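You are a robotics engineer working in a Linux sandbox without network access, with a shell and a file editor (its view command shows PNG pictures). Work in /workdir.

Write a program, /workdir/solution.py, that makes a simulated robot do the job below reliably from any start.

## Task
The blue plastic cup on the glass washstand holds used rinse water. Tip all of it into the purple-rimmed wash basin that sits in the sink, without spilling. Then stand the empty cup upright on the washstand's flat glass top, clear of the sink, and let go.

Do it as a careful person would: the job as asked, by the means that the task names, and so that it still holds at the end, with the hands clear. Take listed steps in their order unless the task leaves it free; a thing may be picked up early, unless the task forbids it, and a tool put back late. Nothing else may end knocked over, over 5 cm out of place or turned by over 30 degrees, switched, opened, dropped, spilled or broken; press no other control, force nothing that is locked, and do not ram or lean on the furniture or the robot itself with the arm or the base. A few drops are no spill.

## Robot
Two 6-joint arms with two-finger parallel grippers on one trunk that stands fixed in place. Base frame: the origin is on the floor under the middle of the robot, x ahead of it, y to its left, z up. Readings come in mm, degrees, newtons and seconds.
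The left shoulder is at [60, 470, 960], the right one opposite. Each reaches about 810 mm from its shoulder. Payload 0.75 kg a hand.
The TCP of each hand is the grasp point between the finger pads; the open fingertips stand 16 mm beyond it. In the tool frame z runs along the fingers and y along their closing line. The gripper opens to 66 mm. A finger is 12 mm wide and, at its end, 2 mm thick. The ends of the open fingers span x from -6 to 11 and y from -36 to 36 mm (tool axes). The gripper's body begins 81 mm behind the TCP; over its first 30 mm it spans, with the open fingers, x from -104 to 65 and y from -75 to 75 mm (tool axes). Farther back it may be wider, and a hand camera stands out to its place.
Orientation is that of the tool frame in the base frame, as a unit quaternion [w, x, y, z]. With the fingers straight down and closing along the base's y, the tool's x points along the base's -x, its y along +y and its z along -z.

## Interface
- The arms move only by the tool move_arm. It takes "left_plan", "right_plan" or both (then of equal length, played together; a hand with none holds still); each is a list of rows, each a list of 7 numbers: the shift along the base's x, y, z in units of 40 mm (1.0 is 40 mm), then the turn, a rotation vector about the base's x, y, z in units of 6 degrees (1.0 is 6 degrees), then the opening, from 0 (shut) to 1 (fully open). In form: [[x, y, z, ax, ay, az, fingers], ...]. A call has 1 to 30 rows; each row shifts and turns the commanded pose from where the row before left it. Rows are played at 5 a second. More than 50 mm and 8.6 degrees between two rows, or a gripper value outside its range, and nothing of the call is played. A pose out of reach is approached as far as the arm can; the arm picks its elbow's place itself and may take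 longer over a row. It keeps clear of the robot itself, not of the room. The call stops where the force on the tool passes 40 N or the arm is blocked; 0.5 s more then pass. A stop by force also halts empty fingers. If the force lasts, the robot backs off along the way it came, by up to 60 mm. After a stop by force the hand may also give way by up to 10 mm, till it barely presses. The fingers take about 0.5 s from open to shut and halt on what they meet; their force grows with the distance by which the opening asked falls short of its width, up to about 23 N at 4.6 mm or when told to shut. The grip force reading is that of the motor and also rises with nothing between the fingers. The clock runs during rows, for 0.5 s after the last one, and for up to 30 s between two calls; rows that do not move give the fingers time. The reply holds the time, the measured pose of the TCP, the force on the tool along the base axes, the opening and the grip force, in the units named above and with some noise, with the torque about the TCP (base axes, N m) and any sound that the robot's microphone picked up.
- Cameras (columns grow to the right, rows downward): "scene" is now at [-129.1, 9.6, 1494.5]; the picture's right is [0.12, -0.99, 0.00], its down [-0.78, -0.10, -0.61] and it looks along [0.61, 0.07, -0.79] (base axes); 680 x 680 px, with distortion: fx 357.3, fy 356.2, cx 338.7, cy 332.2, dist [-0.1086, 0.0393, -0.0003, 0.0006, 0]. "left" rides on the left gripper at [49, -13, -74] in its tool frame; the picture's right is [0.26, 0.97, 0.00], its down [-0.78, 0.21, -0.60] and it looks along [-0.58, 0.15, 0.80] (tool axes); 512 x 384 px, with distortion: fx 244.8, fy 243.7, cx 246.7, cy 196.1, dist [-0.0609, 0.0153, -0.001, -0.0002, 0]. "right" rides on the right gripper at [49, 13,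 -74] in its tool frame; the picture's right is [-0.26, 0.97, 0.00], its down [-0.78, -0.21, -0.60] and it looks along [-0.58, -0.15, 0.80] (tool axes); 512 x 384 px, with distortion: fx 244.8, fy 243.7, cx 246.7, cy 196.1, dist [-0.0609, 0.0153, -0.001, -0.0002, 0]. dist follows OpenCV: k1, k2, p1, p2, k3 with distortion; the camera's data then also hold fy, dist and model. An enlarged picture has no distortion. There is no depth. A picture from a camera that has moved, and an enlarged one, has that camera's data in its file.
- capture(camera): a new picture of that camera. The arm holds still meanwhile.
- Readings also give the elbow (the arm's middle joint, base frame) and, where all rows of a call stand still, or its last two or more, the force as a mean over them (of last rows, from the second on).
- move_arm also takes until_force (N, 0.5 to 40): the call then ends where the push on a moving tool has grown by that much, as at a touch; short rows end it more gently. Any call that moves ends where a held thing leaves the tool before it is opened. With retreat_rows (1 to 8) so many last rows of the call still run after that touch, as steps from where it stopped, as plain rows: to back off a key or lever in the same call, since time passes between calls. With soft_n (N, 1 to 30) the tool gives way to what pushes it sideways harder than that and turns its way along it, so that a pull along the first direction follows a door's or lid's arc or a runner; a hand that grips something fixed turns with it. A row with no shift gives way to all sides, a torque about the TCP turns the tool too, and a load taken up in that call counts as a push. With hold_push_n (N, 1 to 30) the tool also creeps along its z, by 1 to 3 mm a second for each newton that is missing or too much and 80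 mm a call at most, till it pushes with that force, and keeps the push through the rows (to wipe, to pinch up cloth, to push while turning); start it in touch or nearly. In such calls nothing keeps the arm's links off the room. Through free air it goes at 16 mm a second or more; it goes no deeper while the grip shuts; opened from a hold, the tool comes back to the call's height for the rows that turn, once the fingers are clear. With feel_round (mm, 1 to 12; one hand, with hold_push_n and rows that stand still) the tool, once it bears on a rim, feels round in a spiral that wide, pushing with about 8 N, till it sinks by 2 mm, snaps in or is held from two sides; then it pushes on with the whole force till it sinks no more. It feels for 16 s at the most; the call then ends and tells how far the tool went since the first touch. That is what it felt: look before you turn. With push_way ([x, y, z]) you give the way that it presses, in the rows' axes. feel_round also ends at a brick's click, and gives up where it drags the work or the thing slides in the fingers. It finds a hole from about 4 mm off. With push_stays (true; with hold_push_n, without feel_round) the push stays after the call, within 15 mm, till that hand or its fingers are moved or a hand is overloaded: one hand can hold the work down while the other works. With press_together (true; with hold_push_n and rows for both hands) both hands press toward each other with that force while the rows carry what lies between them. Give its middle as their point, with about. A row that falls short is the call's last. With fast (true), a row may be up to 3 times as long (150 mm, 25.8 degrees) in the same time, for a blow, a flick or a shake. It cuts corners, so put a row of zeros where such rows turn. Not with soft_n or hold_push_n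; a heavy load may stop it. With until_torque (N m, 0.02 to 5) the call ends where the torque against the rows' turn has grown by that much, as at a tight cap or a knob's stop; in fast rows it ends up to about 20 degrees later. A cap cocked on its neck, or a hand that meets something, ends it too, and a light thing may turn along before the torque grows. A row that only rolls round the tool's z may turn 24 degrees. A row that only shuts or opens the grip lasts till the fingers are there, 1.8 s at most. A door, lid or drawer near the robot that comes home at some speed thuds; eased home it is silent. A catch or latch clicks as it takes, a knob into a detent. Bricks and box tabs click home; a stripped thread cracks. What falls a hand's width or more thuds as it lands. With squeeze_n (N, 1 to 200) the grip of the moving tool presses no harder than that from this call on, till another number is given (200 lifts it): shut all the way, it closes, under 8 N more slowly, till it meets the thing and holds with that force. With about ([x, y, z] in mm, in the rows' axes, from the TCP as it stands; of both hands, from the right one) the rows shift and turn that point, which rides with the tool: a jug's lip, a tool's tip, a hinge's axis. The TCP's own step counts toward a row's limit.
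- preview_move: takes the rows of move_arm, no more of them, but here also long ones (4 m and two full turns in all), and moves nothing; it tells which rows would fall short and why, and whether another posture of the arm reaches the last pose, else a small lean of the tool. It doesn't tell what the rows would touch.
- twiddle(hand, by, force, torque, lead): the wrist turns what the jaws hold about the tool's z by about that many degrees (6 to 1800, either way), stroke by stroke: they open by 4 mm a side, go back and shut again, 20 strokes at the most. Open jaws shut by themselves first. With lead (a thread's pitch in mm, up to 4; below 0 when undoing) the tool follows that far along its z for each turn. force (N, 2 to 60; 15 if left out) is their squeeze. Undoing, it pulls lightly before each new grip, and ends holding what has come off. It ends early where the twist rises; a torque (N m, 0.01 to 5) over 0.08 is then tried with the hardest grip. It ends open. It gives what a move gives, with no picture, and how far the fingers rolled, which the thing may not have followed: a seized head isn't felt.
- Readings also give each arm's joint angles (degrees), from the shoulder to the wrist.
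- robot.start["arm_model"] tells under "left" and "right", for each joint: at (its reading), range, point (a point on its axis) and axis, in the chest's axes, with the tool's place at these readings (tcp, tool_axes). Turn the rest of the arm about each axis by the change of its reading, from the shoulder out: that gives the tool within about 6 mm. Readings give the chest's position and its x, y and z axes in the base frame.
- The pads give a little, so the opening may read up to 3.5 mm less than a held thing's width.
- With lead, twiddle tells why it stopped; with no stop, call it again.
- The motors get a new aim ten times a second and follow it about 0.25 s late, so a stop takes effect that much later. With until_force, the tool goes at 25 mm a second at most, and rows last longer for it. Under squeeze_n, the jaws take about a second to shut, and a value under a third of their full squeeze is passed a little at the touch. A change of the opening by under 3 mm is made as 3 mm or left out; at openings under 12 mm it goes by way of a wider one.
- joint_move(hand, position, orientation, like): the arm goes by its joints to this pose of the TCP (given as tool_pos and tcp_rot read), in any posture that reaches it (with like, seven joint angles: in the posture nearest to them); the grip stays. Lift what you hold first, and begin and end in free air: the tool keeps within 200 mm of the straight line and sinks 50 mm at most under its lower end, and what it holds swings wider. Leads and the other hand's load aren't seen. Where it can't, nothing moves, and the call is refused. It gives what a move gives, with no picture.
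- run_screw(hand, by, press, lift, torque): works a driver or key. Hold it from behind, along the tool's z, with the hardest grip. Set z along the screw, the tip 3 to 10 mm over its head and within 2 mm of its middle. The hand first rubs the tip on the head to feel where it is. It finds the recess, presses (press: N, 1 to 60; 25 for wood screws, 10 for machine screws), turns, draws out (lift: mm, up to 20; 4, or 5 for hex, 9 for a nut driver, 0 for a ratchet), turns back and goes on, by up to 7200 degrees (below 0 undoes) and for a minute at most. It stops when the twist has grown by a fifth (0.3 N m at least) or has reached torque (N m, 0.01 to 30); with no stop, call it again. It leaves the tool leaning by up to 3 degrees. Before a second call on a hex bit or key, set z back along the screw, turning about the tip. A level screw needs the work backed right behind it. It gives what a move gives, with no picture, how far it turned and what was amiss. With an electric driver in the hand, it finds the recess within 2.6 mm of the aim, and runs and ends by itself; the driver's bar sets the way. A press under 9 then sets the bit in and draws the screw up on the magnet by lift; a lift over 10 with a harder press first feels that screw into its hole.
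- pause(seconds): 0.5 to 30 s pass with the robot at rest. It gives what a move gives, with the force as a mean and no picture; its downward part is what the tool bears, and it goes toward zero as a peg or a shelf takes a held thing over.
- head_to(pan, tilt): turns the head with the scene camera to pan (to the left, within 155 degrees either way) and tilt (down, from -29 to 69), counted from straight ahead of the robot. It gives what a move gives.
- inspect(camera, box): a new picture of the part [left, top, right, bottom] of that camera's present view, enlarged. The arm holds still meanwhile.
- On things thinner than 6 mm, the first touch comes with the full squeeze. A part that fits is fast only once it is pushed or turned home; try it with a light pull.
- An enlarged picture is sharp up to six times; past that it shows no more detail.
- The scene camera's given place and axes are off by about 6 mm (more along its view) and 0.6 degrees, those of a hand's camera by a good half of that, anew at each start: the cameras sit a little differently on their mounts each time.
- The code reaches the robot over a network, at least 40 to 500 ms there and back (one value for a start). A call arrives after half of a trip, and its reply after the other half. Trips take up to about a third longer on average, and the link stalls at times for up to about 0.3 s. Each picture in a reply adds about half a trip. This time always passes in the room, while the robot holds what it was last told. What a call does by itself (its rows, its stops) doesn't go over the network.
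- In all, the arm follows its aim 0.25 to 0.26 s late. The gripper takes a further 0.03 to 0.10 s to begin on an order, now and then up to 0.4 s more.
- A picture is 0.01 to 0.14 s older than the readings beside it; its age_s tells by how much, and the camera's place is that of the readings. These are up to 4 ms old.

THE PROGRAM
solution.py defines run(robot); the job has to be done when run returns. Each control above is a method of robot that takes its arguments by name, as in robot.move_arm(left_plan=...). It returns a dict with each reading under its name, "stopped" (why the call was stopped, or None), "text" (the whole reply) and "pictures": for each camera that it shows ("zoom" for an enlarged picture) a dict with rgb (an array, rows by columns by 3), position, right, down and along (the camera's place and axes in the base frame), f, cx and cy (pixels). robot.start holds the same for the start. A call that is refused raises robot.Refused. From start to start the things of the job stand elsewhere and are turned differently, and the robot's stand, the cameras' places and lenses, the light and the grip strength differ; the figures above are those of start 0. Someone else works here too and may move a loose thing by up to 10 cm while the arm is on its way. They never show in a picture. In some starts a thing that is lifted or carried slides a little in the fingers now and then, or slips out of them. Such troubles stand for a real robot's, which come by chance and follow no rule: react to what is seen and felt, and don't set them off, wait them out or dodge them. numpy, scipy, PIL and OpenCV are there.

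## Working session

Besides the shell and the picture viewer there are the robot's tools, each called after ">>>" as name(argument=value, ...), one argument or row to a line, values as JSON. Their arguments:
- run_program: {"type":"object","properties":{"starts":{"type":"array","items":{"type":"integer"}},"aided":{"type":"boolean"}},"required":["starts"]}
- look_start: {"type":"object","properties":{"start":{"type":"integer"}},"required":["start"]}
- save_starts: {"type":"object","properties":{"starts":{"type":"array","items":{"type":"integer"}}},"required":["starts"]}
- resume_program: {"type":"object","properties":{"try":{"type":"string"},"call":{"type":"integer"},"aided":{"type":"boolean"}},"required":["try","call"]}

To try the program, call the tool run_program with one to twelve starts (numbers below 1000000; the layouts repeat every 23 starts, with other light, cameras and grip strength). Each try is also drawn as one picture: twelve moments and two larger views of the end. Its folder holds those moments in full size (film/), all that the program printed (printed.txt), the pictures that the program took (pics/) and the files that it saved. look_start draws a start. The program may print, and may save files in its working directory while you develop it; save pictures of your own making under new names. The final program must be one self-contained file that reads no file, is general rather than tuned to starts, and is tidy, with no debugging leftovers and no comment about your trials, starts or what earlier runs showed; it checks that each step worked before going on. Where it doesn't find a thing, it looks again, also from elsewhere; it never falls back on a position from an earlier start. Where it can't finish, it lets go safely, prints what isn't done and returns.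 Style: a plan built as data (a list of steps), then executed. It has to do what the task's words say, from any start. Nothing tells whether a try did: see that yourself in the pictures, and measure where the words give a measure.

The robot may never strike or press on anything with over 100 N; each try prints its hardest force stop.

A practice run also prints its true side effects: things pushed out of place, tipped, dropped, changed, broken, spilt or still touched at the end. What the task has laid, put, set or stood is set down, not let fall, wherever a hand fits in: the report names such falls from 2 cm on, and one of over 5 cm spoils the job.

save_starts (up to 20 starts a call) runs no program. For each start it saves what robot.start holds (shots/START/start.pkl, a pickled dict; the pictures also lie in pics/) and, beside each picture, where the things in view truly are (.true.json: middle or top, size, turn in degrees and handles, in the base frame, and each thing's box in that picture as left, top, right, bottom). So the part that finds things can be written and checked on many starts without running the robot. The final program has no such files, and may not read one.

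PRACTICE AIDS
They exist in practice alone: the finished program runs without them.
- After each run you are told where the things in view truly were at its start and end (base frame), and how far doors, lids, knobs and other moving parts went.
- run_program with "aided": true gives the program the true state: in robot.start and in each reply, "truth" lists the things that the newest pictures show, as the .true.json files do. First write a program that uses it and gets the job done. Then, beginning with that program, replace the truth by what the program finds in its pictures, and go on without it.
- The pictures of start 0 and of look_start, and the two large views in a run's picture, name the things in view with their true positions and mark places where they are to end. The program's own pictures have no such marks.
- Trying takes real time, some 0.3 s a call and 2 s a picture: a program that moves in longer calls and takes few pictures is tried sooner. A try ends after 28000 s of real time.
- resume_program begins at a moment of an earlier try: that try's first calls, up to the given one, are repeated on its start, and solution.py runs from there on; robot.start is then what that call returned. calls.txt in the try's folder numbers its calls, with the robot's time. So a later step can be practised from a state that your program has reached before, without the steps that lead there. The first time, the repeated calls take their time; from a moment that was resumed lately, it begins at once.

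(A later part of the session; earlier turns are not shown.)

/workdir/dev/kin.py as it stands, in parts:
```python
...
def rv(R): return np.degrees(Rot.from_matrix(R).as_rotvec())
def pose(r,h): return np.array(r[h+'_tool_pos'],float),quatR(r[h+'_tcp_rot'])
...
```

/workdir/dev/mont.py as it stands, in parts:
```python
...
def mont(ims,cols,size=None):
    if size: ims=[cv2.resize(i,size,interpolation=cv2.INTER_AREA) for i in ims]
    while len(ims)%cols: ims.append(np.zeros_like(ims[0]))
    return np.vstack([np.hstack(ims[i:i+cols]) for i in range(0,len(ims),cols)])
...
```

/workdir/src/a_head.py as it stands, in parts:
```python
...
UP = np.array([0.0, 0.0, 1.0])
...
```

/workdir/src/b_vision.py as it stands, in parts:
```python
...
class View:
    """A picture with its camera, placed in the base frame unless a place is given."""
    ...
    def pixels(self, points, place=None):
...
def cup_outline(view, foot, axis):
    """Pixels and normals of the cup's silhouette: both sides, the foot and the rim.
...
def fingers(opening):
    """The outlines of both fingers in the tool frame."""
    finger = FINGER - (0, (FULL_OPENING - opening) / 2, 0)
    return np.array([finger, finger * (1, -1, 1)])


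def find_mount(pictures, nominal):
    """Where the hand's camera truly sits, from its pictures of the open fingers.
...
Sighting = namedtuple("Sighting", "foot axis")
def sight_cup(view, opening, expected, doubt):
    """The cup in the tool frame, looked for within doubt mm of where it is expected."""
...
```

View /workdir/out/a.png

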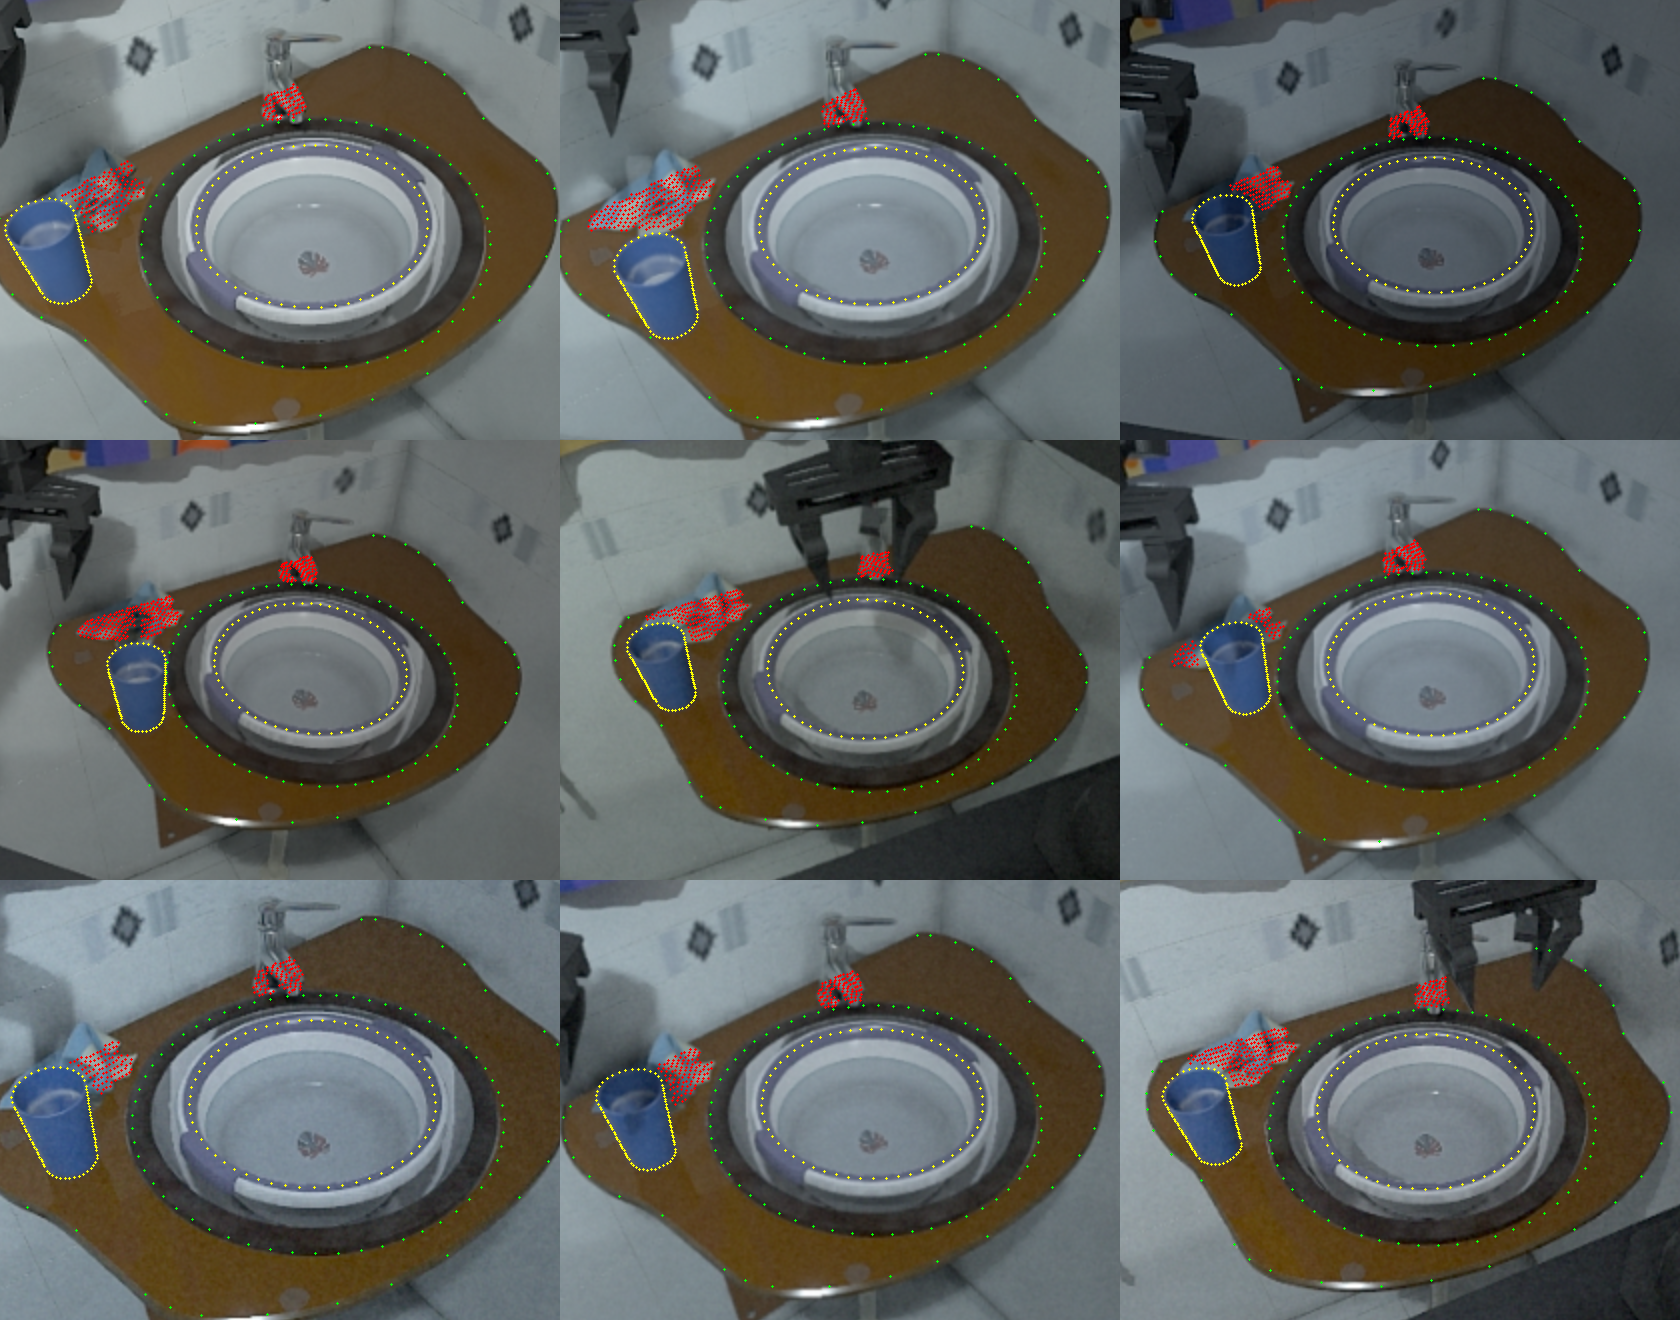

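```bash
cd /workdir; ls; cat src/a_head.py; cat src/b_vision.py
```

```text
dev
out
pics
runs
shots
solution.py
src
start0
"""Empty the blue cup into the wash basin and stand it on the washstand's glass top.

The head camera finds the washstand, the basin and the cup. One hand takes the cup from the side,
low down where it is narrower than the jaws, steered by the hand's own camera. The wrist rolls to
pour, and the cup is set down by touch on the roomiest spot of the glass.
Lengths are in mm, angles in degrees.
"""
from collections import namedtuple

import cv2
import numpy as np
from scipy.ndimage import map_coordinates
from scipy.spatial.transform import Rotation

UP = np.array([0.0, 0.0, 1.0])

# The cup, a tapered tumbler.
CUP_HEIGHT, CUP_FOOT_RADIUS, CUP_RIM_RADIUS = 100.0, 28.5, 36.7

# The washstand, in its own frame: origin in the middle of the sink, y toward the back wall.
GLASS_HEIGHT = 880.0
GLASS_HALF = np.array([(55, -240), (120, -228), (172, -210), (228, -177), (274, -138), (291, -113),
                       (300, -86), (312, 23), (336, 83), (348, 135), (348, 178), (343, 211),
                       (326, 252), (310, 266)], float)
GLASS_OUTLINE = np.vstack([GLASS_HALF, GLASS_HALF[::-1] * (-1, 1)]) + (8, -3)
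SINK_RADIUS, SINK_HEIGHT = 212.0, 888.0
BACK_WALL, SIDE_WALL = 260.0, 365.0
CURTAIN_FRONT, CURTAIN_HEM = 190.0, 1120.0
TAP_MIDDLE, TAP_RADIUS, TAP_HEIGHT = np.array([110.0, 190.0]), 85.0, 1025.0
CLUTTER_HEIGHT = 935.0

# The basin: its purple band, and the whole rim with the handles.
BAND_RADIUS, BAND_HEIGHT = 139.0, 895.0
BASIN_RADIUS, BASIN_HEIGHT = 162.0, 904.0

# The hand, in the tool frame. FINGER is the outline of the open finger on the +y side.
FULL_OPENING = 66.0
FINGER = np.array([(-20.4, 38.3, -40.0), (-1.2, 33.2, 16.0), (8.8, 33.7, 17.1), (19.9, 55.2, -36.0)])


class Setback(Exception):
    """A step found that it did not work."""


# ---------------------------------------------------------------------------------- geometry

def unit(vectors):
    return vectors / np.maximum(np.linalg.norm(vectors, axis=-1, keepdims=True), 1e-9)


def turn(vector):
    """The rotation matrix of a rotation vector in degrees."""
    return Rotation.from_rotvec(vector, degrees=True).as_matrix()


def angle_between(a, b):
    return np.degrees(np.arccos(np.clip((unit(a) * unit(b)).sum(-1), -1, 1)))


def heading(angle):
    """Level unit vectors at these angles from the x axis."""
    angle = np.radians(angle)
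    return np.stack([np.cos(angle), np.sin(angle), np.zeros_like(angle)], -1)


def at_height(flat, height):
    return np.concatenate([flat[..., :2], np.full(flat.shape[:-1] + (1,), height)], -1)


def grid(*axes):
    return np.stack(np.meshgrid(*axes, indexing="ij"), -1)


def between(a, b, shares):
    return a + np.multiply.outer(shares, b - a)


# ------------------------------------------------------------------------------------ vision

class View:
    """A picture with its camera, placed in the base frame unless a place is given."""

    def __init__(self, picture, place=None):
        self.picture = picture
        self.position, self.axes = place or (
            np.asarray(picture["position"], float),
            np.column_stack([picture[axis] for axis in ("right", "down", "along")]))
        rgb = cv2.GaussianBlur(picture["rgb"].astype(np.float32), (0, 0), 0.8)
        few = rgb[::4, ::4].reshape(-1, 3)
        grey = few[(few.min(1) > 0.7 * few.max(1)) & (few.sum(1) >= np.median(few.sum(1)))]
        white = np.median(grey, 0) + 1 if len(grey) > 50 else np.full(3, 90.0)
        self.rgb = rgb * (90.0 / white).astype(np.float32)
        red, green, blue = cv2.split(cv2.GaussianBlur(self.rgb, (0, 0), 0.8))
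        self.amber = (red - blue) / (red + blue + 12)
        self.blue = np.clip((blue - np.maximum(red, 0.8 * green + 0.2 * red)) / (blue + 12) / 0.35, 0, 1)
        self.purple = np.clip((np.minimum(blue, 1.25 * red) - green) / (blue + green + 12), -0.02, 0.1)

    def pixels(self, points, place=None):
        position, axes = place or (self.position, self.axes)
        seen = (points - position) @ axes
        depth = np.maximum(seen[..., 2], 1.0)
        x, y = np.clip(seen[..., 0] / depth, -3, 3), np.clip(seen[..., 1] / depth, -3, 3)
        k1, k2, p1, p2, k3 = self.picture.get("dist", np.zeros(5))
        r2 = x * x + y * y
        stretch = 1 + r2 * (k1 + r2 * (k2 + r2 * k3))
        x, y = (x * stretch + 2 * p1 * x * y + p2 * (r2 + 2 * x * x),
                y * stretch + 2 * p2 * x * y + p1 * (r2 + 2 * y * y))
        f = self.picture["f"]
        return np.stack([self.picture["cx"] + f * x,
                         self.picture["cy"] + self.picture.get("fy", f) * y], -1)

    def shows(self, pixels):
        return ((pixels > 2) & (pixels < np.array(self.rgb.shape[1::-1]) - 3)).all(-1)


def sample(field, pixels):
    if field.ndim == 3:
        return np.stack([sample(layer, pixels) for layer in np.moveaxis(field, 2, 0)], -1)
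    return map_coordinates(field, [pixels[..., 1], pixels[..., 0]], order=1, mode="nearest")


def outward(pixels, ahead, inside):
    """Normals of an outline in the picture, pointing away from the pixels given as inside."""
    normals = unit(ahead - pixels)[..., ::-1] * (1, -1)
    return normals * np.sign(((pixels - inside) * normals).sum(-1, keepdims=True))


def falling(field):
    """Edge strength along lines of pixels: how fast the field falls on the way out."""
    return lambda lines: -np.gradient(sample(field, lines), axis=1)


def changing(rgb):
    """Edge strength along lines of pixels: how fast the colour changes."""
    return lambda lines: np.linalg.norm(np.gradient(sample(rgb, lines), axis=1), axis=-1)


def fit_outline(outline, guess, spread, passes, visible):
    """Move a model's outline onto the edges of a picture.

    outline(values) gives its pixels and their normals. Each pass is (edge strength, reach in
    pixels). Returns the values, and the shares of the outline that are in view and on an edge.
    """
    values = np.array(guess, float)
    spread = np.asarray(spread, float)
    for strength, reach in passes:
        pixels, normals = outline(values)
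        steps = np.arange(-reach - 0.5, reach + 0.6, 0.5)
        found = strength(pixels[:, None] + steps[:, None] * normals[:, None])
        peak = found[:, 1:-1].argmax(1) + 1
        before, best, after = (found[np.arange(len(peak)), peak + k] for k in (-1, 0, 1))
        bend = np.minimum(before - 2 * best + after, -1e-9)
        offsets = steps[peak] + np.clip(0.25 * (before - after) / bend, -0.25, 0.25)
        seen = visible(pixels)
        if seen.sum() < 8:
            return values, 0.0, 0.0
        trust = seen * np.clip(best / max(np.median(best[seen]), 1e-9), 0, 1)
        slopes = np.column_stack([((outline(values + nudge)[0] - pixels) * normals).sum(1) / 0.01
                                  for nudge in 0.01 * np.diag(spread)])
        change = np.zeros(len(values))
        for tolerance in np.geomspace(reach, max(0.4, reach / 6), 8):
            weights = trust / (tolerance ** 2 + (offsets - slopes @ change) ** 2)
            change = np.linalg.solve(slopes.T @ (weights[:, None] * slopes) + np.eye(len(values)),
                                     slopes.T @ (weights * offsets) - (values - guess) / spread)
        values += change * spread
    return values, seen.mean(), (np.abs(offsets - slopes @ change) < 1.0)[seen].mean()


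class Washstand:
    """The washstand's place in the base frame."""

    def __init__(self, x, y, yaw):
        self.origin, self.axes = np.array([x, y, 0.0]), turn(UP * yaw)

    def to_base(self, flat):
        return self.origin + at_height(flat, GLASS_HEIGHT) @ self.axes.T

    def to_own(self, points):
        return (points - self.origin) @ self.axes


def inside_glass(flat):
    """How far points in the washstand's frame lie inside the glass top's edge."""
    starts, sides = GLASS_OUTLINE, np.roll(GLASS_OUTLINE, -1, 0) - GLASS_OUTLINE
    away = flat[..., None, :2] - starts
    along = np.clip((away * sides).sum(-1) / (sides * sides).sum(-1), 0, 1)
    distances = np.linalg.norm(away - along[..., None] * sides, axis=-1)
    leftward = sides[:, 0] * away[..., 1] - sides[:, 1] * away[..., 0]
    nearest = distances.argmin(-1)[..., None]
    return np.copysign(distances.min(-1), np.take_along_axis(leftward, nearest, -1)[..., 0])


def flat_room(flat):
    """How far points in the washstand's frame lie from both the glass's edge and the sink."""
    return np.minimum(inside_glass(flat), np.linalg.norm(flat[..., :2], axis=-1) - SINK_RADIUS)


def find_washstand(view):
    """Match the shape of the glass top to what is amber at its height."""
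    cell, half = 12.0, 35
    floor = grid(np.arange(-500, 1500, cell), np.arange(-1300, 1300, cell))
    pixels = view.pixels(at_height(floor, GLASS_HEIGHT))
    amber = (np.clip(sample(view.amber, pixels) / 0.3, 0, 1) * view.shows(pixels)).astype(np.float32)
    side = cell * np.arange(-half, half + 1)
    room = flat_room(grid(side, side))
    shape = ((room > 0) * 1.0 - ((room < -10) & (room > -60))).astype(np.float32)
    matches = []
    for yaw in range(-180, 180, 5):
        turned = cv2.warpAffine(shape, cv2.getRotationMatrix2D((half, half), yaw, 1), shape.shape)
        scores = cv2.matchTemplate(amber, turned, cv2.TM_CCORR) / (room > 0).sum()
        i, j = np.unravel_index(scores.argmax(), scores.shape)
        matches.append((scores.max(), *floor[i + half, j + half], yaw))
    score, *guess = max(matches)
    corners = zip(GLASS_OUTLINE, np.roll(GLASS_OUTLINE, -1, 0))
    edge = np.vstack([between(a, b, np.arange(0, 1, 15 / np.linalg.norm(b - a))) for a, b in corners])

    def outline(values):
        stand = Washstand(*values)
        pixels = view.pixels(stand.to_base(edge))
        return pixels, outward(pixels, np.roll(pixels, -1, 0), pixels.mean(0))

    passes = [(falling(np.clip(view.amber, 0, 0.4)), reach) for reach in (10, 6, 4)]
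    values, _, agreed = fit_outline(outline, guess, (20, 20, 4), passes, view.shows)
    return Washstand(*values) if score > 0.4 and agreed > 0.25 else None


def find_basin(view, stand):
    """The middle of the basin: where its purple band fits, in the sink."""
    side = np.arange(-60, 61, 3.0)
    middles = at_height(stand.to_base(grid(side, side).reshape(-1, 2)), BAND_HEIGHT)
    spokes = heading(np.arange(0, 360, 8.0))
    inner, band, outer = (sample(view.purple, view.pixels(middles[:, None] + spokes * radius))
                          for radius in BAND_RADIUS + np.array([-24, 0, 24]))
    scores = (band - (inner + outer) / 2).mean(1)
    return middles[scores.argmax()] if scores.max() > 0.02 else None


def cup_outline(view, foot, axis):
    """Pixels and normals of the cup's silhouette: both sides, the foot and the rim.

    foot may hold many places at once.
    """
    foot, axis = np.asarray(foot)[..., None, :], unit(axis)
    eye = view.position - foot
    rise = (eye * axis).sum(-1, keepdims=True)
    level = eye - rise * axis
    near = unit(level)
    across = np.cross(axis, near)
    taper = (CUP_RIM_RADIUS - CUP_FOOT_RADIUS) / CUP_HEIGHT
    graze = np.arccos(np.clip((CUP_FOOT_RADIUS + taper * rise)
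                              / np.linalg.norm(level, axis=-1, keepdims=True), -0.99, 0.99))
    wall = np.linspace(5, CUP_HEIGHT - 3, 24)[:, None]
    arc = np.linspace(-0.92, 0.92, 16)[:, None]
    front, back = graze * arc, np.pi + (np.pi - graze) * arc
    angles = np.concatenate([graze + 0 * wall, -graze + 0 * wall, np.where(rise > 0, front, back),
                             np.where(rise > CUP_HEIGHT, back, front)], -2)
    heights = np.vstack([wall, wall, 0 * arc + 0.8, 0 * arc + CUP_HEIGHT - 0.3])
    on_wall = (np.arange(len(heights)) < 2 * len(wall))[:, None]

    def project(angle, height):
        spoke = np.cos(angle) * near + np.sin(angle) * across
        return view.pixels(foot + height * axis + (CUP_FOOT_RADIUS + taper * height) * spoke)

    pixels = project(angles, heights)
    ahead = project(angles + 0.01 * ~on_wall, heights + 0.5 * on_wall)
    return pixels, outward(pixels, ahead, view.pixels(foot + axis * CUP_HEIGHT / 2))


def cup_likeness(view, feet, axis, visible):
    """For each place, how much bluer the picture is just inside the cup's outline than outside."""
    pixels, normals = cup_outline(view, feet, axis)
    step = 0.06 * np.linalg.norm(pixels - pixels.mean(-2, keepdims=True), axis=-1).mean(-1)
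    step = (step[..., None, None] + 1.5) * normals
    seen = visible(pixels)
    contrast = sample(view.blue, pixels - step) - sample(view.blue, pixels + step)
    return (contrast * seen).sum(-1) / np.maximum(seen.sum(-1), 0.5 * seen.shape[-1])


def find_cup(view, stand):
    """The foot of the cup where it stands upright on the glass."""
    spots = grid(np.arange(-350, 370, 7.0), np.arange(-250, 260, 7.0)).reshape(-1, 2)
    feet = stand.to_base(spots[flat_room(spots) > -10])
    scores = cup_likeness(view, feet, UP, view.shows)
    passes = [(falling(view.blue), 5), (falling(view.blue), 3), (changing(view.rgb), 2)]
    values, _, agreed = fit_outline(lambda v: cup_outline(view, at_height(v, GLASS_HEIGHT), UP),
                                    feet[scores.argmax(), :2], (10, 10), passes, view.shows)
    return at_height(values, GLASS_HEIGHT) if scores.max() > 0.4 and agreed > 0.4 else None


def find_clutter(view, stand, cup):
    """Points on the glass that something other than the cup covers, such as the rag."""
    spots = grid(np.arange(-350, 370, 5.0), np.arange(-250, 260, 5.0))
    points = stand.to_base(spots)
    pixels = view.pixels(points)
    hidden = np.zeros(view.amber.shape, np.uint8)
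    rim, normals = cup_outline(view, cup, UP)
    cv2.fillConvexPoly(hidden, cv2.convexHull(np.round(rim + 2 * normals).astype(np.int32)), 1)
    covered = (flat_room(spots) > 6) & view.shows(pixels) & (sample(hidden, pixels) == 0)
    covered &= (sample(view.amber, pixels) < 0.2) & (sample(view.rgb, pixels).max(-1) > 35)
    covered = cv2.morphologyEx(covered.astype(np.uint8), cv2.MORPH_OPEN, np.ones((3, 3), np.uint8))
    _, labels, sizes, _ = cv2.connectedComponentsWithStats(covered)
    return points[(labels > 0) & (sizes[labels, cv2.CC_STAT_AREA] >= 60)]


def fingers(opening):
    """The outlines of both fingers in the tool frame."""
    finger = FINGER - (0, (FULL_OPENING - opening) / 2, 0)
    return np.array([finger, finger * (1, -1, 1)])


def find_mount(pictures, nominal):
    """Where the hand's camera truly sits, from its pictures of the open fingers.

    The brightest of several pictures leaves the fingers dark against a light ground.
    """
    view = View(dict(pictures[0], rgb=np.max([p["rgb"] for p in pictures], 0)), nominal)
    dark = -np.log(view.rgb.max(2) + 10)
    edges = [(0, 1, np.linspace(0, 0.96, 24)), (1, 2, np.linspace(0.25, 0.75, 6)),
             (2, 3, np.linspace(0.04, 1, 24))]
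    pair = fingers(FULL_OPENING)
    points, ahead = (np.vstack([between(f[a], f[b], shares + more) for f in pair for a, b, shares in edges])
                     for more in (0, 0.01))
    inside = np.repeat(pair.mean(1), len(points) // 2, 0)

    def place(values):
        return nominal[0] + values[:3], turn(values[3:]) @ nominal[1]

    def outline(values):
        pixels, *others = (view.pixels(p, place(values)) for p in (points, ahead, inside))
        return pixels, outward(pixels, *others)

    side = np.arange(-12, 12.1, 1.2)
    shifts = grid(side, side, side).reshape(-1, 3)
    pixels, step = view.pixels(points - shifts[:, None]), 4 * outline(np.zeros(6))[1]
    scores = np.clip(sample(dark, pixels - step) - sample(dark, pixels + step), -0.6, 0.6).mean(1)
    passes = [(falling(dark), 6), (falling(-view.rgb.max(2)), 3), (falling(-view.rgb.max(2)), 2)]
    values, _, agreed = fit_outline(outline, np.r_[shifts[scores.argmax()], 0, 0, 0],
                                    (3, 3, 3, 0.1, 0.1, 0.1), passes, view.shows)
    return place(values) if agreed > 0.75 else None


Sighting = namedtuple("Sighting", "foot axis")


def sight_cup(view, opening, expected, doubt):
    """The cup in the tool frame, looked for within doubt mm of where it is expected."""
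    hidden = np.zeros(view.amber.shape, np.uint8)
    for finger in fingers(opening):
        longer = np.vstack([finger, finger[[0, 3]] + 0.25 * (finger[[0, 3]] - finger[[1, 2]])])
        hull = cv2.convexHull(np.round(view.pixels(longer)).astype(np.int32))
        cv2.fillConvexPoly(hidden, hull, 1)
        cv2.polylines(hidden, [hull], True, 1, 9)

    def visible(pixels):
        return view.shows(pixels) & (sample(hidden, pixels) == 0)

    foot = expected.foot
    for reach in (doubt, doubt / 5):
        side = np.linspace(-reach, reach, 13)
        feet = foot + grid(side, side, side[::2]).reshape(-1, 3) @ view.axes.T
        foot = feet[cup_likeness(view, feet, expected.axis, visible).argmax()]
    passes = [(falling(view.blue), reach) for reach in (14, 8, 5)]
    passes += [(changing(view.rgb), reach) for reach in (4, 3, 2)]
    values, seen, agreed = fit_outline(lambda v: cup_outline(view, v[:3], v[3:]),
                                       np.r_[foot, expected.axis], (8, 8, 8, 0.05, 0.05, 0.05),
                                       passes, visible)
    found = Sighting(values[:3], unit(values[3:]))
    likeness = cup_likeness(view, found.foot, found.axis, visible)
    note(seen=seen, agreed=agreed, likeness=likeness)
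    return found if seen > 0.4 and agreed > 0.55 and likeness > 0.35 else None
```

```bash
cd /workdir; cat dev/kin.py; cat dev/exp1.py; cat dev/tv.py; ls runs runs/*
```

```text
import numpy as np
from scipy.spatial.transform import Rotation as Rot

UP = np.array([0.0, 0.0, 1.0])
def rot(axis, deg):
    return Rot.from_rotvec(np.radians(deg) * np.asarray(axis, float)).as_matrix()
def Rx(a): return rot([1,0,0],a)
def Ry(a): return rot([0,1,0],a)
def Rz(a): return rot([0,0,1],a)
R0 = np.array([[0,0,1.],[0,1,0],[-1,0,0]])
L1,L2,L3,OFF=305.9,300.0,199.7,11.25
SH={'left':np.array([60,470,960.]),'right':np.array([60,-470,960.])}
SG={'left':-1,'right':1}
def fk(hand,q):
    s=SG[hand]; j1,j2,_,j4,j5,j6,j7=q
    A=Rz(s*j1); e=SH[hand]+A@Ry(j2+OFF)@[0,0,L1]
    B=A@Ry(j2+j4-90); w=e+B[:,0]*L2
    R=B@Rx(s*j5)@Ry(j6)@Rx(s*j7)@R0
    return w+R[:,2]*L3,R,e,w
def ik(hand,p,R,flip=1):
    s=SG[hand]; w=p-R[:,2]*L3-SH[hand]
    az=np.degrees(np.arctan2(w[1],w[0])); d=np.linalg.norm(w)
    el=np.degrees(np.arcsin(w[2]/d))
    a=np.degrees(np.arccos(np.clip((L1*L1+d*d-L2*L2)/(2*L1*d),-1,1)))
    b=np.degrees(np.arccos(np.clip((L2*L2+d*d-L1*L1)/(2*L2*d),-1,1)))
    j2=90-(el+a)-OFF; j4=90-j2-(el-b)
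    M=(Rz(az)@Ry(j2+j4-90)).T@R@R0.T
    j6=flip*np.degrees(np.arccos(np.clip(M[0,0],-1,1)))
    j5=np.degrees(np.arctan2(flip*M[1,0],-flip*M[2,0])); j7=np.degrees(np.arctan2(flip*M[0,1],flip*M[0,2]))
    return np.array([s*az,j2,0,j4,s*j5,j6,s*j7])
def tool_R(az,pitch,roll=0): return Rz(az)@Ry(pitch)@Rx(roll)@R0
def quatR(q): return Rot.from_quat([q[1],q[2],q[3],q[0]]).as_matrix()
def Rquat(R):
    q=Rot.from_matrix(R).as_quat(); return [float(v) for v in (q[3],q[0],q[1],q[2])]
def rv(R): return np.degrees(Rot.from_matrix(R).as_rotvec())
def pose(r,h): return np.array(r[h+'_tool_pos'],float),quatR(r[h+'_tcp_rot'])
def row(p0,R0_,p1,R1,g): return [float(v) for v in [*((p1-p0)/40),*(rv(R1@R0_.T)/6),g]]
def ikn(hand,p,R,q):
    c=[ik(hand,p,R,f) for f in (1,-1)]
    return min(c,key=lambda a:np.abs(a-q).sum())
import pickle
np.set_printoptions(precision=2,suppress=True,linewidth=200)
def run(robot):
    h='left'; r=robot.start
    T={o['name']:o for o in r['truth']}
    cup=np.array(T['plastic cup']['centre'],float)
    d=cup-SH[h]; az=np.degrees(np.arctan2(d[1],d[0])); u=Rz(az)[:,0]
    log=[]
    st={'cmd':pose(r,h),'r':r}
    def show(tag,r):
        p,R=pose(r,h); c=st['cmd']
        print(tag,r['stopped'],'t',r['time'],'err',Rz(az).T@(p-c[0]),Rz(az).T@rv(R@c[1].T),'q',r[h+'_joint angles'],'qc',ikn(h,*c,np.array(r[h+"_joint angles"])),'F',r[h+'_force'])
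        log.append((tag,r,c))
    def go(poses,tag,g=1):
        rows=[]
        for p,R in poses:
            rows.append(row(*st['cmd'],p,R,g)); st['cmd']=(p,R)
        pv=robot.preview_move(**{h+'_plan':rows}); print('  preview',pv['text'][:300])
        r=robot.move_arm(**{h+'_plan':rows}); st['r']=r; show(tag,r); return r
    def line(p,R,n):
        p0,Ra=st['cmd']; v=rv(R@Ra.T)
        return [(p0+(p-p0)*k/n,rot(v,k/n)@Ra) for k in range(1,n+1)]
    R=tool_R(az,35); G=np.array([cup[0],cup[1],907.])
    q0=np.array(r[h+'_joint angles']); q1=ikn(h,G-60*u+140*UP,R,q0); print(q0,q1)
    go([fk(h,q0+(q1-q0)*k/28)[:2] for k in range(1,29)],'stage')
    def pics(tag):
        log.append((tag,robot.capture(camera=h),st['cmd']))
    pics('p1')
    go(line(G-60*u+70*UP,R,6),'half'); pics('p2')
    log.append(('s',robot.capture(camera='scene'),None))
    go(line(G-60*u+25*UP,R,6),'low'); pics('p3')
    log.append(('s',robot.capture(camera='scene'),None))
    go([st['cmd']]*3,'still')
    v=Rz(az)[:,1]
    for dv in (1,1,1,1,1,1,-1,-1,-1,-1,-1,-1,-1,-1):
        go(line(st['cmd'][0]+dv*v,R,1),f'lat{dv}')
    pics('p4')
    for dv in (2,2,2,2,-2,-2,-2,-2,-2,-2):
        go(line(st['cmd'][0]+dv*UP,R,1),f'up{dv}')
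    pics('p5')
    pickle.dump(log,open('log.pkl','wb'))
import pickle,json,os,sys,time
src=open('src/a_head.py').read()+open('src/b_vision.py').read()
def note(**k): pass
exec(src)
sys.path.insert(0,'dev'); from mont import mont
np.set_printoptions(precision=1,suppress=True,linewidth=200)
ims=[]
for i in sorted(map(int,os.listdir('shots'))):
    s=pickle.load(open(f'shots/{i}/start.pkl','rb'))
    t={o['name']:o for o in json.load(open(f'shots/{i}/pics/000_scene.true.json'))['things']}
    b=np.array(t['purple-rimmed wash basin']['centre']);w=t['amber glass washstand'];c=np.array(t['plastic cup']['centre'])
    t0=time.time(); v=View(s['pictures']['scene']); st=find_washstand(v)
    if st is None: print(i,'no stand'); continue
    ba=find_basin(v,st); cu=find_cup(v,st)
    if ba is None or cu is None: print(i,'none',ba,cu); continue
    cl=find_clutter(v,st,cu)
    print(i,'stand',(st.origin-b)[:2],round(np.degrees(np.arctan2(st.axes[1,0],st.axes[0,0]))-w['yaw'],1),'basin',(ba-b)[:2],'cup',(cu-c)[:2],'rel',(st.to_own(cu)-(c-b)@turn(UP*w['yaw']))[:2],len(cl),round(time.time()-t0,2))
    im=(255*(s['pictures']['scene']['rgb'][...,::-1]/255.)**.7).astype(np.uint8).copy()
    im=cv2.resize(im,None,fx=2,fy=2)
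    def dots(px,col):
        for a in px: cv2.circle(im,tuple(np.round(a*2+.5).astype(int)),1,col,-1)
    dots(v.pixels(st.to_base(GLASS_OUTLINE)),(0,255,0)); dots(v.pixels(st.to_base(heading(np.arange(0,360,6.))*SINK_RADIUS)),(0,255,0))
    dots(v.pixels(ba+heading(np.arange(0,360,6.))*BAND_RADIUS),(0,255,255)); dots(cup_outline(v,cu,UP)[0],(0,255,255)); dots(v.pixels(cl[::2]),(0,0,255))
    m=v.pixels(st.to_base(np.array([-30,30.]))).astype(int)*2
    ims.append(im[m[1]-220:m[1]+220,m[0]-280:m[0]+280])
cv2.imwrite('out/a.png',mont([ims[k] for k in (0,1,2,5,7,10,13,22,25)],3))
runs:
003_start7
004_start0
005_start1
006_start1

runs/003_start7:
pics

runs/004_start0:
calls.txt
film
film.png
pics
printed.txt
solution.py
zooms.pkl

runs/005_start1:
calls.txt
film
film.png
pics
printed.txt
solution.py

runs/006_start1:
calls.txt
film
film.png
log.pkl
pics
printed.txt
solution.py
```

```bash
cd /workdir; cat dev/mont.py dev/show.py; cat > dev/th.py <<'EOF'
import pickle,json,os,sys,time
src=open('src/a_head.py').read()+open('src/b_vision.py').read()
def note(**k): print('   ',{a:np.round(b,2) for a,b in k.items()})
exec(src)
sys.path.insert(0,'dev'); from mont import mont
import kin
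np.set_printoptions(precision=2,suppress=True,linewidth=200)
log=pickle.load(open('runs/006_start1/log.pkl','rb'))
P=[(t,r) for t,r,c in log if t[0]=='p']
print(P[0][1].keys(), {k:v for k,v in P[0][1]['pictures']['left'].items() if k!='rgb'})
pics=[r['pictures']['left'] for t,r in P]
nom=(np.array([48.6,-12.8,-75.]),np.array([(0.2562,0.9666,0.0006),(-0.7757,0.206,-0.5965),(-0.5767,0.1524,0.8026)]).T)
t0=time.time(); m=find_mount(pics,nom); print(m and (m[0]-nom[0],kin.rv(m[1]@nom[1].T)),time.time()-t0)
for p in pics:
    a=find_mount([p],nom); print(a and (a[0]-nom[0],kin.rv(a[1]@nom[1].T)))
ims=[]
for t,r in P:
    v=View(r['pictures']['left'],m); p,R=kin.pose(r,'left')
    e=Sighting(R.T@(np.array([319,312,880.])-p),R.T@UP)
    t0=time.time(); s=sight_cup(v,66,e,40); print(t,s and (p+R@s.foot,R@s.axis),time.time()-t0)
    im=(255*(v.picture['rgb'][...,::-1]/255.)**.7).astype(np.uint8).copy(); im=cv2.resize(im,None,fx=1.5,fy=1.5)
    def dots(px,col):
        for a in px: cv2.circle(im,tuple(np.round(a*1.5+.25).astype(int)),1,col,-1)
    if s: dots(cup_outline(v,*s)[0],(0,255,255))
    for f in fingers(66): cv2.polylines(im,[np.round(v.pixels(f)*1.5+.25).astype(np.int32)],False,(0,0,255),1)
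    ims.append(im)
cv2.imwrite('out/a.png',mont(ims[:4],2))
EOF
python3 dev/th.py
```

```text
import pickle,sys,numpy as np,cv2
def mont(ims,cols,size=None):
    if size: ims=[cv2.resize(i,size,interpolation=cv2.INTER_AREA) for i in ims]
    while len(ims)%cols: ims.append(np.zeros_like(ims[0]))
    return np.vstack([np.hstack(ims[i:i+cols]) for i in range(0,len(ims),cols)])
if __name__=='__main__':
    ims=[]
    for i in map(int,sys.argv[2:]):
        s=pickle.load(open(f'shots/{i}/start.pkl','rb'))
        im=s['pictures']['scene']['rgb'][100:480,120:540,::-1].copy()
        cv2.putText(im,str(i),(5,20),0,0.7,(0,255,255),2)
        ims.append(im)
    cv2.imwrite(sys.argv[1],mont(ims,4))
import sys,cv2,glob,numpy as np
sys.path.insert(0,'dev')
from mont import mont
def show(files,cols=3,out='out/a.png',size=(512,384),gain=1.0):
    ims=[]
    for f in files:
        im=cv2.imread(f); s=min(size[0]/im.shape[1],size[1]/im.shape[0])
        im=cv2.resize(im,None,fx=s,fy=s,interpolation=cv2.INTER_AREA)
        im=cv2.copyMakeBorder(im,0,size[1]-im.shape[0],0,size[0]-im.shape[1],0)
        if gain!=1: im=(255*(im/255.)**(1/gain)).astype(np.uint8)
        cv2.putText(im,f.split('/')[-1][:-4],(4,16),0,0.5,(0,255,255),1)
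        ims.append(im)
    cv2.imwrite(out,mont(ims,cols))
if __name__=='__main__':
    show(sys.argv[4:],int(sys.argv[1]),size=tuple(map(int,sys.argv[2].split('x'))),gain=float(sys.argv[3]))
dict_keys(['stopped', 'text', 'taken', 'truth', 'pictures']) {'position': array([ 185.2,  379.8, 1052.1]), 'right': array([ 0.38,  0.9 , -0.21]), 'down': array([0.07, 0.2 , 0.98]), 'along': array([ 0.92, -0.39,  0.01]), 'f': 244.8, 'cx': 246.7, 'cy': 196.1, 'fy': 243.7, 'dist': array([-0.06,  0.02, -0.  , -0.  ,  0.  ]), 'model': 'radial', 'age_s': 0.087}
(array([-3.42, -6.23,  0.67]), array([-0.12,  0.07,  0.09])) 0.40509557723999023
(array([-3.38, -6.19,  0.68]), array([-0.11,  0.04,  0.1 ]))
(array([-3.4 , -6.22,  0.7 ]), array([-0.12,  0.06,  0.1 ]))
(array([-3.41, -6.2 ,  0.72]), array([-0.11,  0.05,  0.11]))
(array([-3.46, -6.24,  0.74]), array([-0.14,  0.09,  0.1 ]))
(array([-3.46, -6.25,  0.74]), array([-0.14,  0.08,  0.09]))Traceback (most recent call last):
  File "/workdir/dev/th.py", line 18, in <module>
    v=View(r['pictures']['left'],m); p,R=kin.pose(r,'left')
                                         ~~~~~~~~^^^^^^^^^^
  File "/workdir/dev/kin.py", line 36, in pose
    def pose(r,h): return np.array(r[h+'_tool_pos'],float),quatR(r[h+'_tcp_rot'])
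                                   ~^^^^^^^^^^^^^^^
KeyError: 'left_tool_pos'
```

```bash
cd /workdir; python3 - <<'EOF'
s=open('dev/th.py').read()
s=s.replace("P=[(t,r) for t,r,c in log if t[0]=='p']","""P=[];last=None
for t,r,c in log:
    if 'left_tool_pos' in r: last=r
    if t[0]=='p': P.append((t,{**last,**r}))""")
open('dev/th.py','w').write(s)
EOF
python3 dev/th.py
```

```text
dict_keys(['stopped', 'text', 'time', 'left_tool_pos', 'left_tcp_rot', 'left_force', 'left_ft_torque', 'left_opening', 'left_finger_force', 'left_joint angles', 'left_elbow', 'right_tool_pos', 'right_tcp_rot', 'right_force', 'right_ft_torque', 'right_opening', 'right_finger_force', 'right_joint angles', 'right_elbow', "left joints allow a turn about the tool's z of", 'chest position', 'chest axes', 'head pan, tilt', 'truth', 'pictures', 'taken']) {'position': array([ 185.2,  379.8, 1052.1]), 'right': array([ 0.38,  0.9 , -0.21]), 'down': array([0.07, 0.2 , 0.98]), 'along': array([ 0.92, -0.39,  0.01]), 'f': 244.8, 'cx': 246.7, 'cy': 196.1, 'fy': 243.7, 'dist': array([-0.06,  0.02, -0.  , -0.  ,  0.  ]), 'model': 'radial', 'age_s': 0.087}
(array([-3.42, -6.23,  0.67]), array([-0.12,  0.07,  0.09])) 0.39702677726745605
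(array([-3.38, -6.19,  0.68]), array([-0.11,  0.04,  0.1 ]))
(array([-3.4 , -6.22,  0.7 ]), array([-0.12,  0.06,  0.1 ]))
(array([-3.41, -6.2 ,  0.72]), array([-0.11,  0.05,  0.11]))
(array([-3.46, -6.24,  0.74]), array([-0.14,  0.09,  0.1 ]))
(array([-3.46, -6.25,  0.74]), array([-0.14,  0.08,  0.09]))
    {'seen': np.float64(0.45), 'agreed': np.float64(0.83), 'likeness': np.float64(0.73)}
p1 (array([321.3 , 316.12, 880.38]), array([-0.04, -0.03,  1.  ])) 0.12224721908569336
    {'seen': np.float64(0.78), 'agreed': np.float64(0.87), 'likeness': np.float64(0.84)}
p2 (array([316.96, 314.65, 880.46]), array([-0.  , -0.04,  1.  ])) 0.14026927947998047
    {'seen': np.float64(1.0), 'agreed': np.float64(0.84), 'likeness': np.float64(0.88)}
p3 (array([317.82, 311.18, 879.91]), array([-0.02, -0.02,  1.  ])) 0.13307476043701172
    {'seen': np.float64(1.0), 'agreed': np.float64(0.86), 'likeness': np.float64(0.89)}
p4 (array([317.59, 311.28, 879.95]), array([-0.01, -0.03,  1.  ])) 0.13423919677734375
    {'seen': np.float64(1.0), 'agreed': np.float64(0.86), 'likeness': np.float64(0.89)}
p5 (array([317.23, 311.52, 880.24]), array([-0.01, -0.03,  1.  ])) 0.11320877075195312
```

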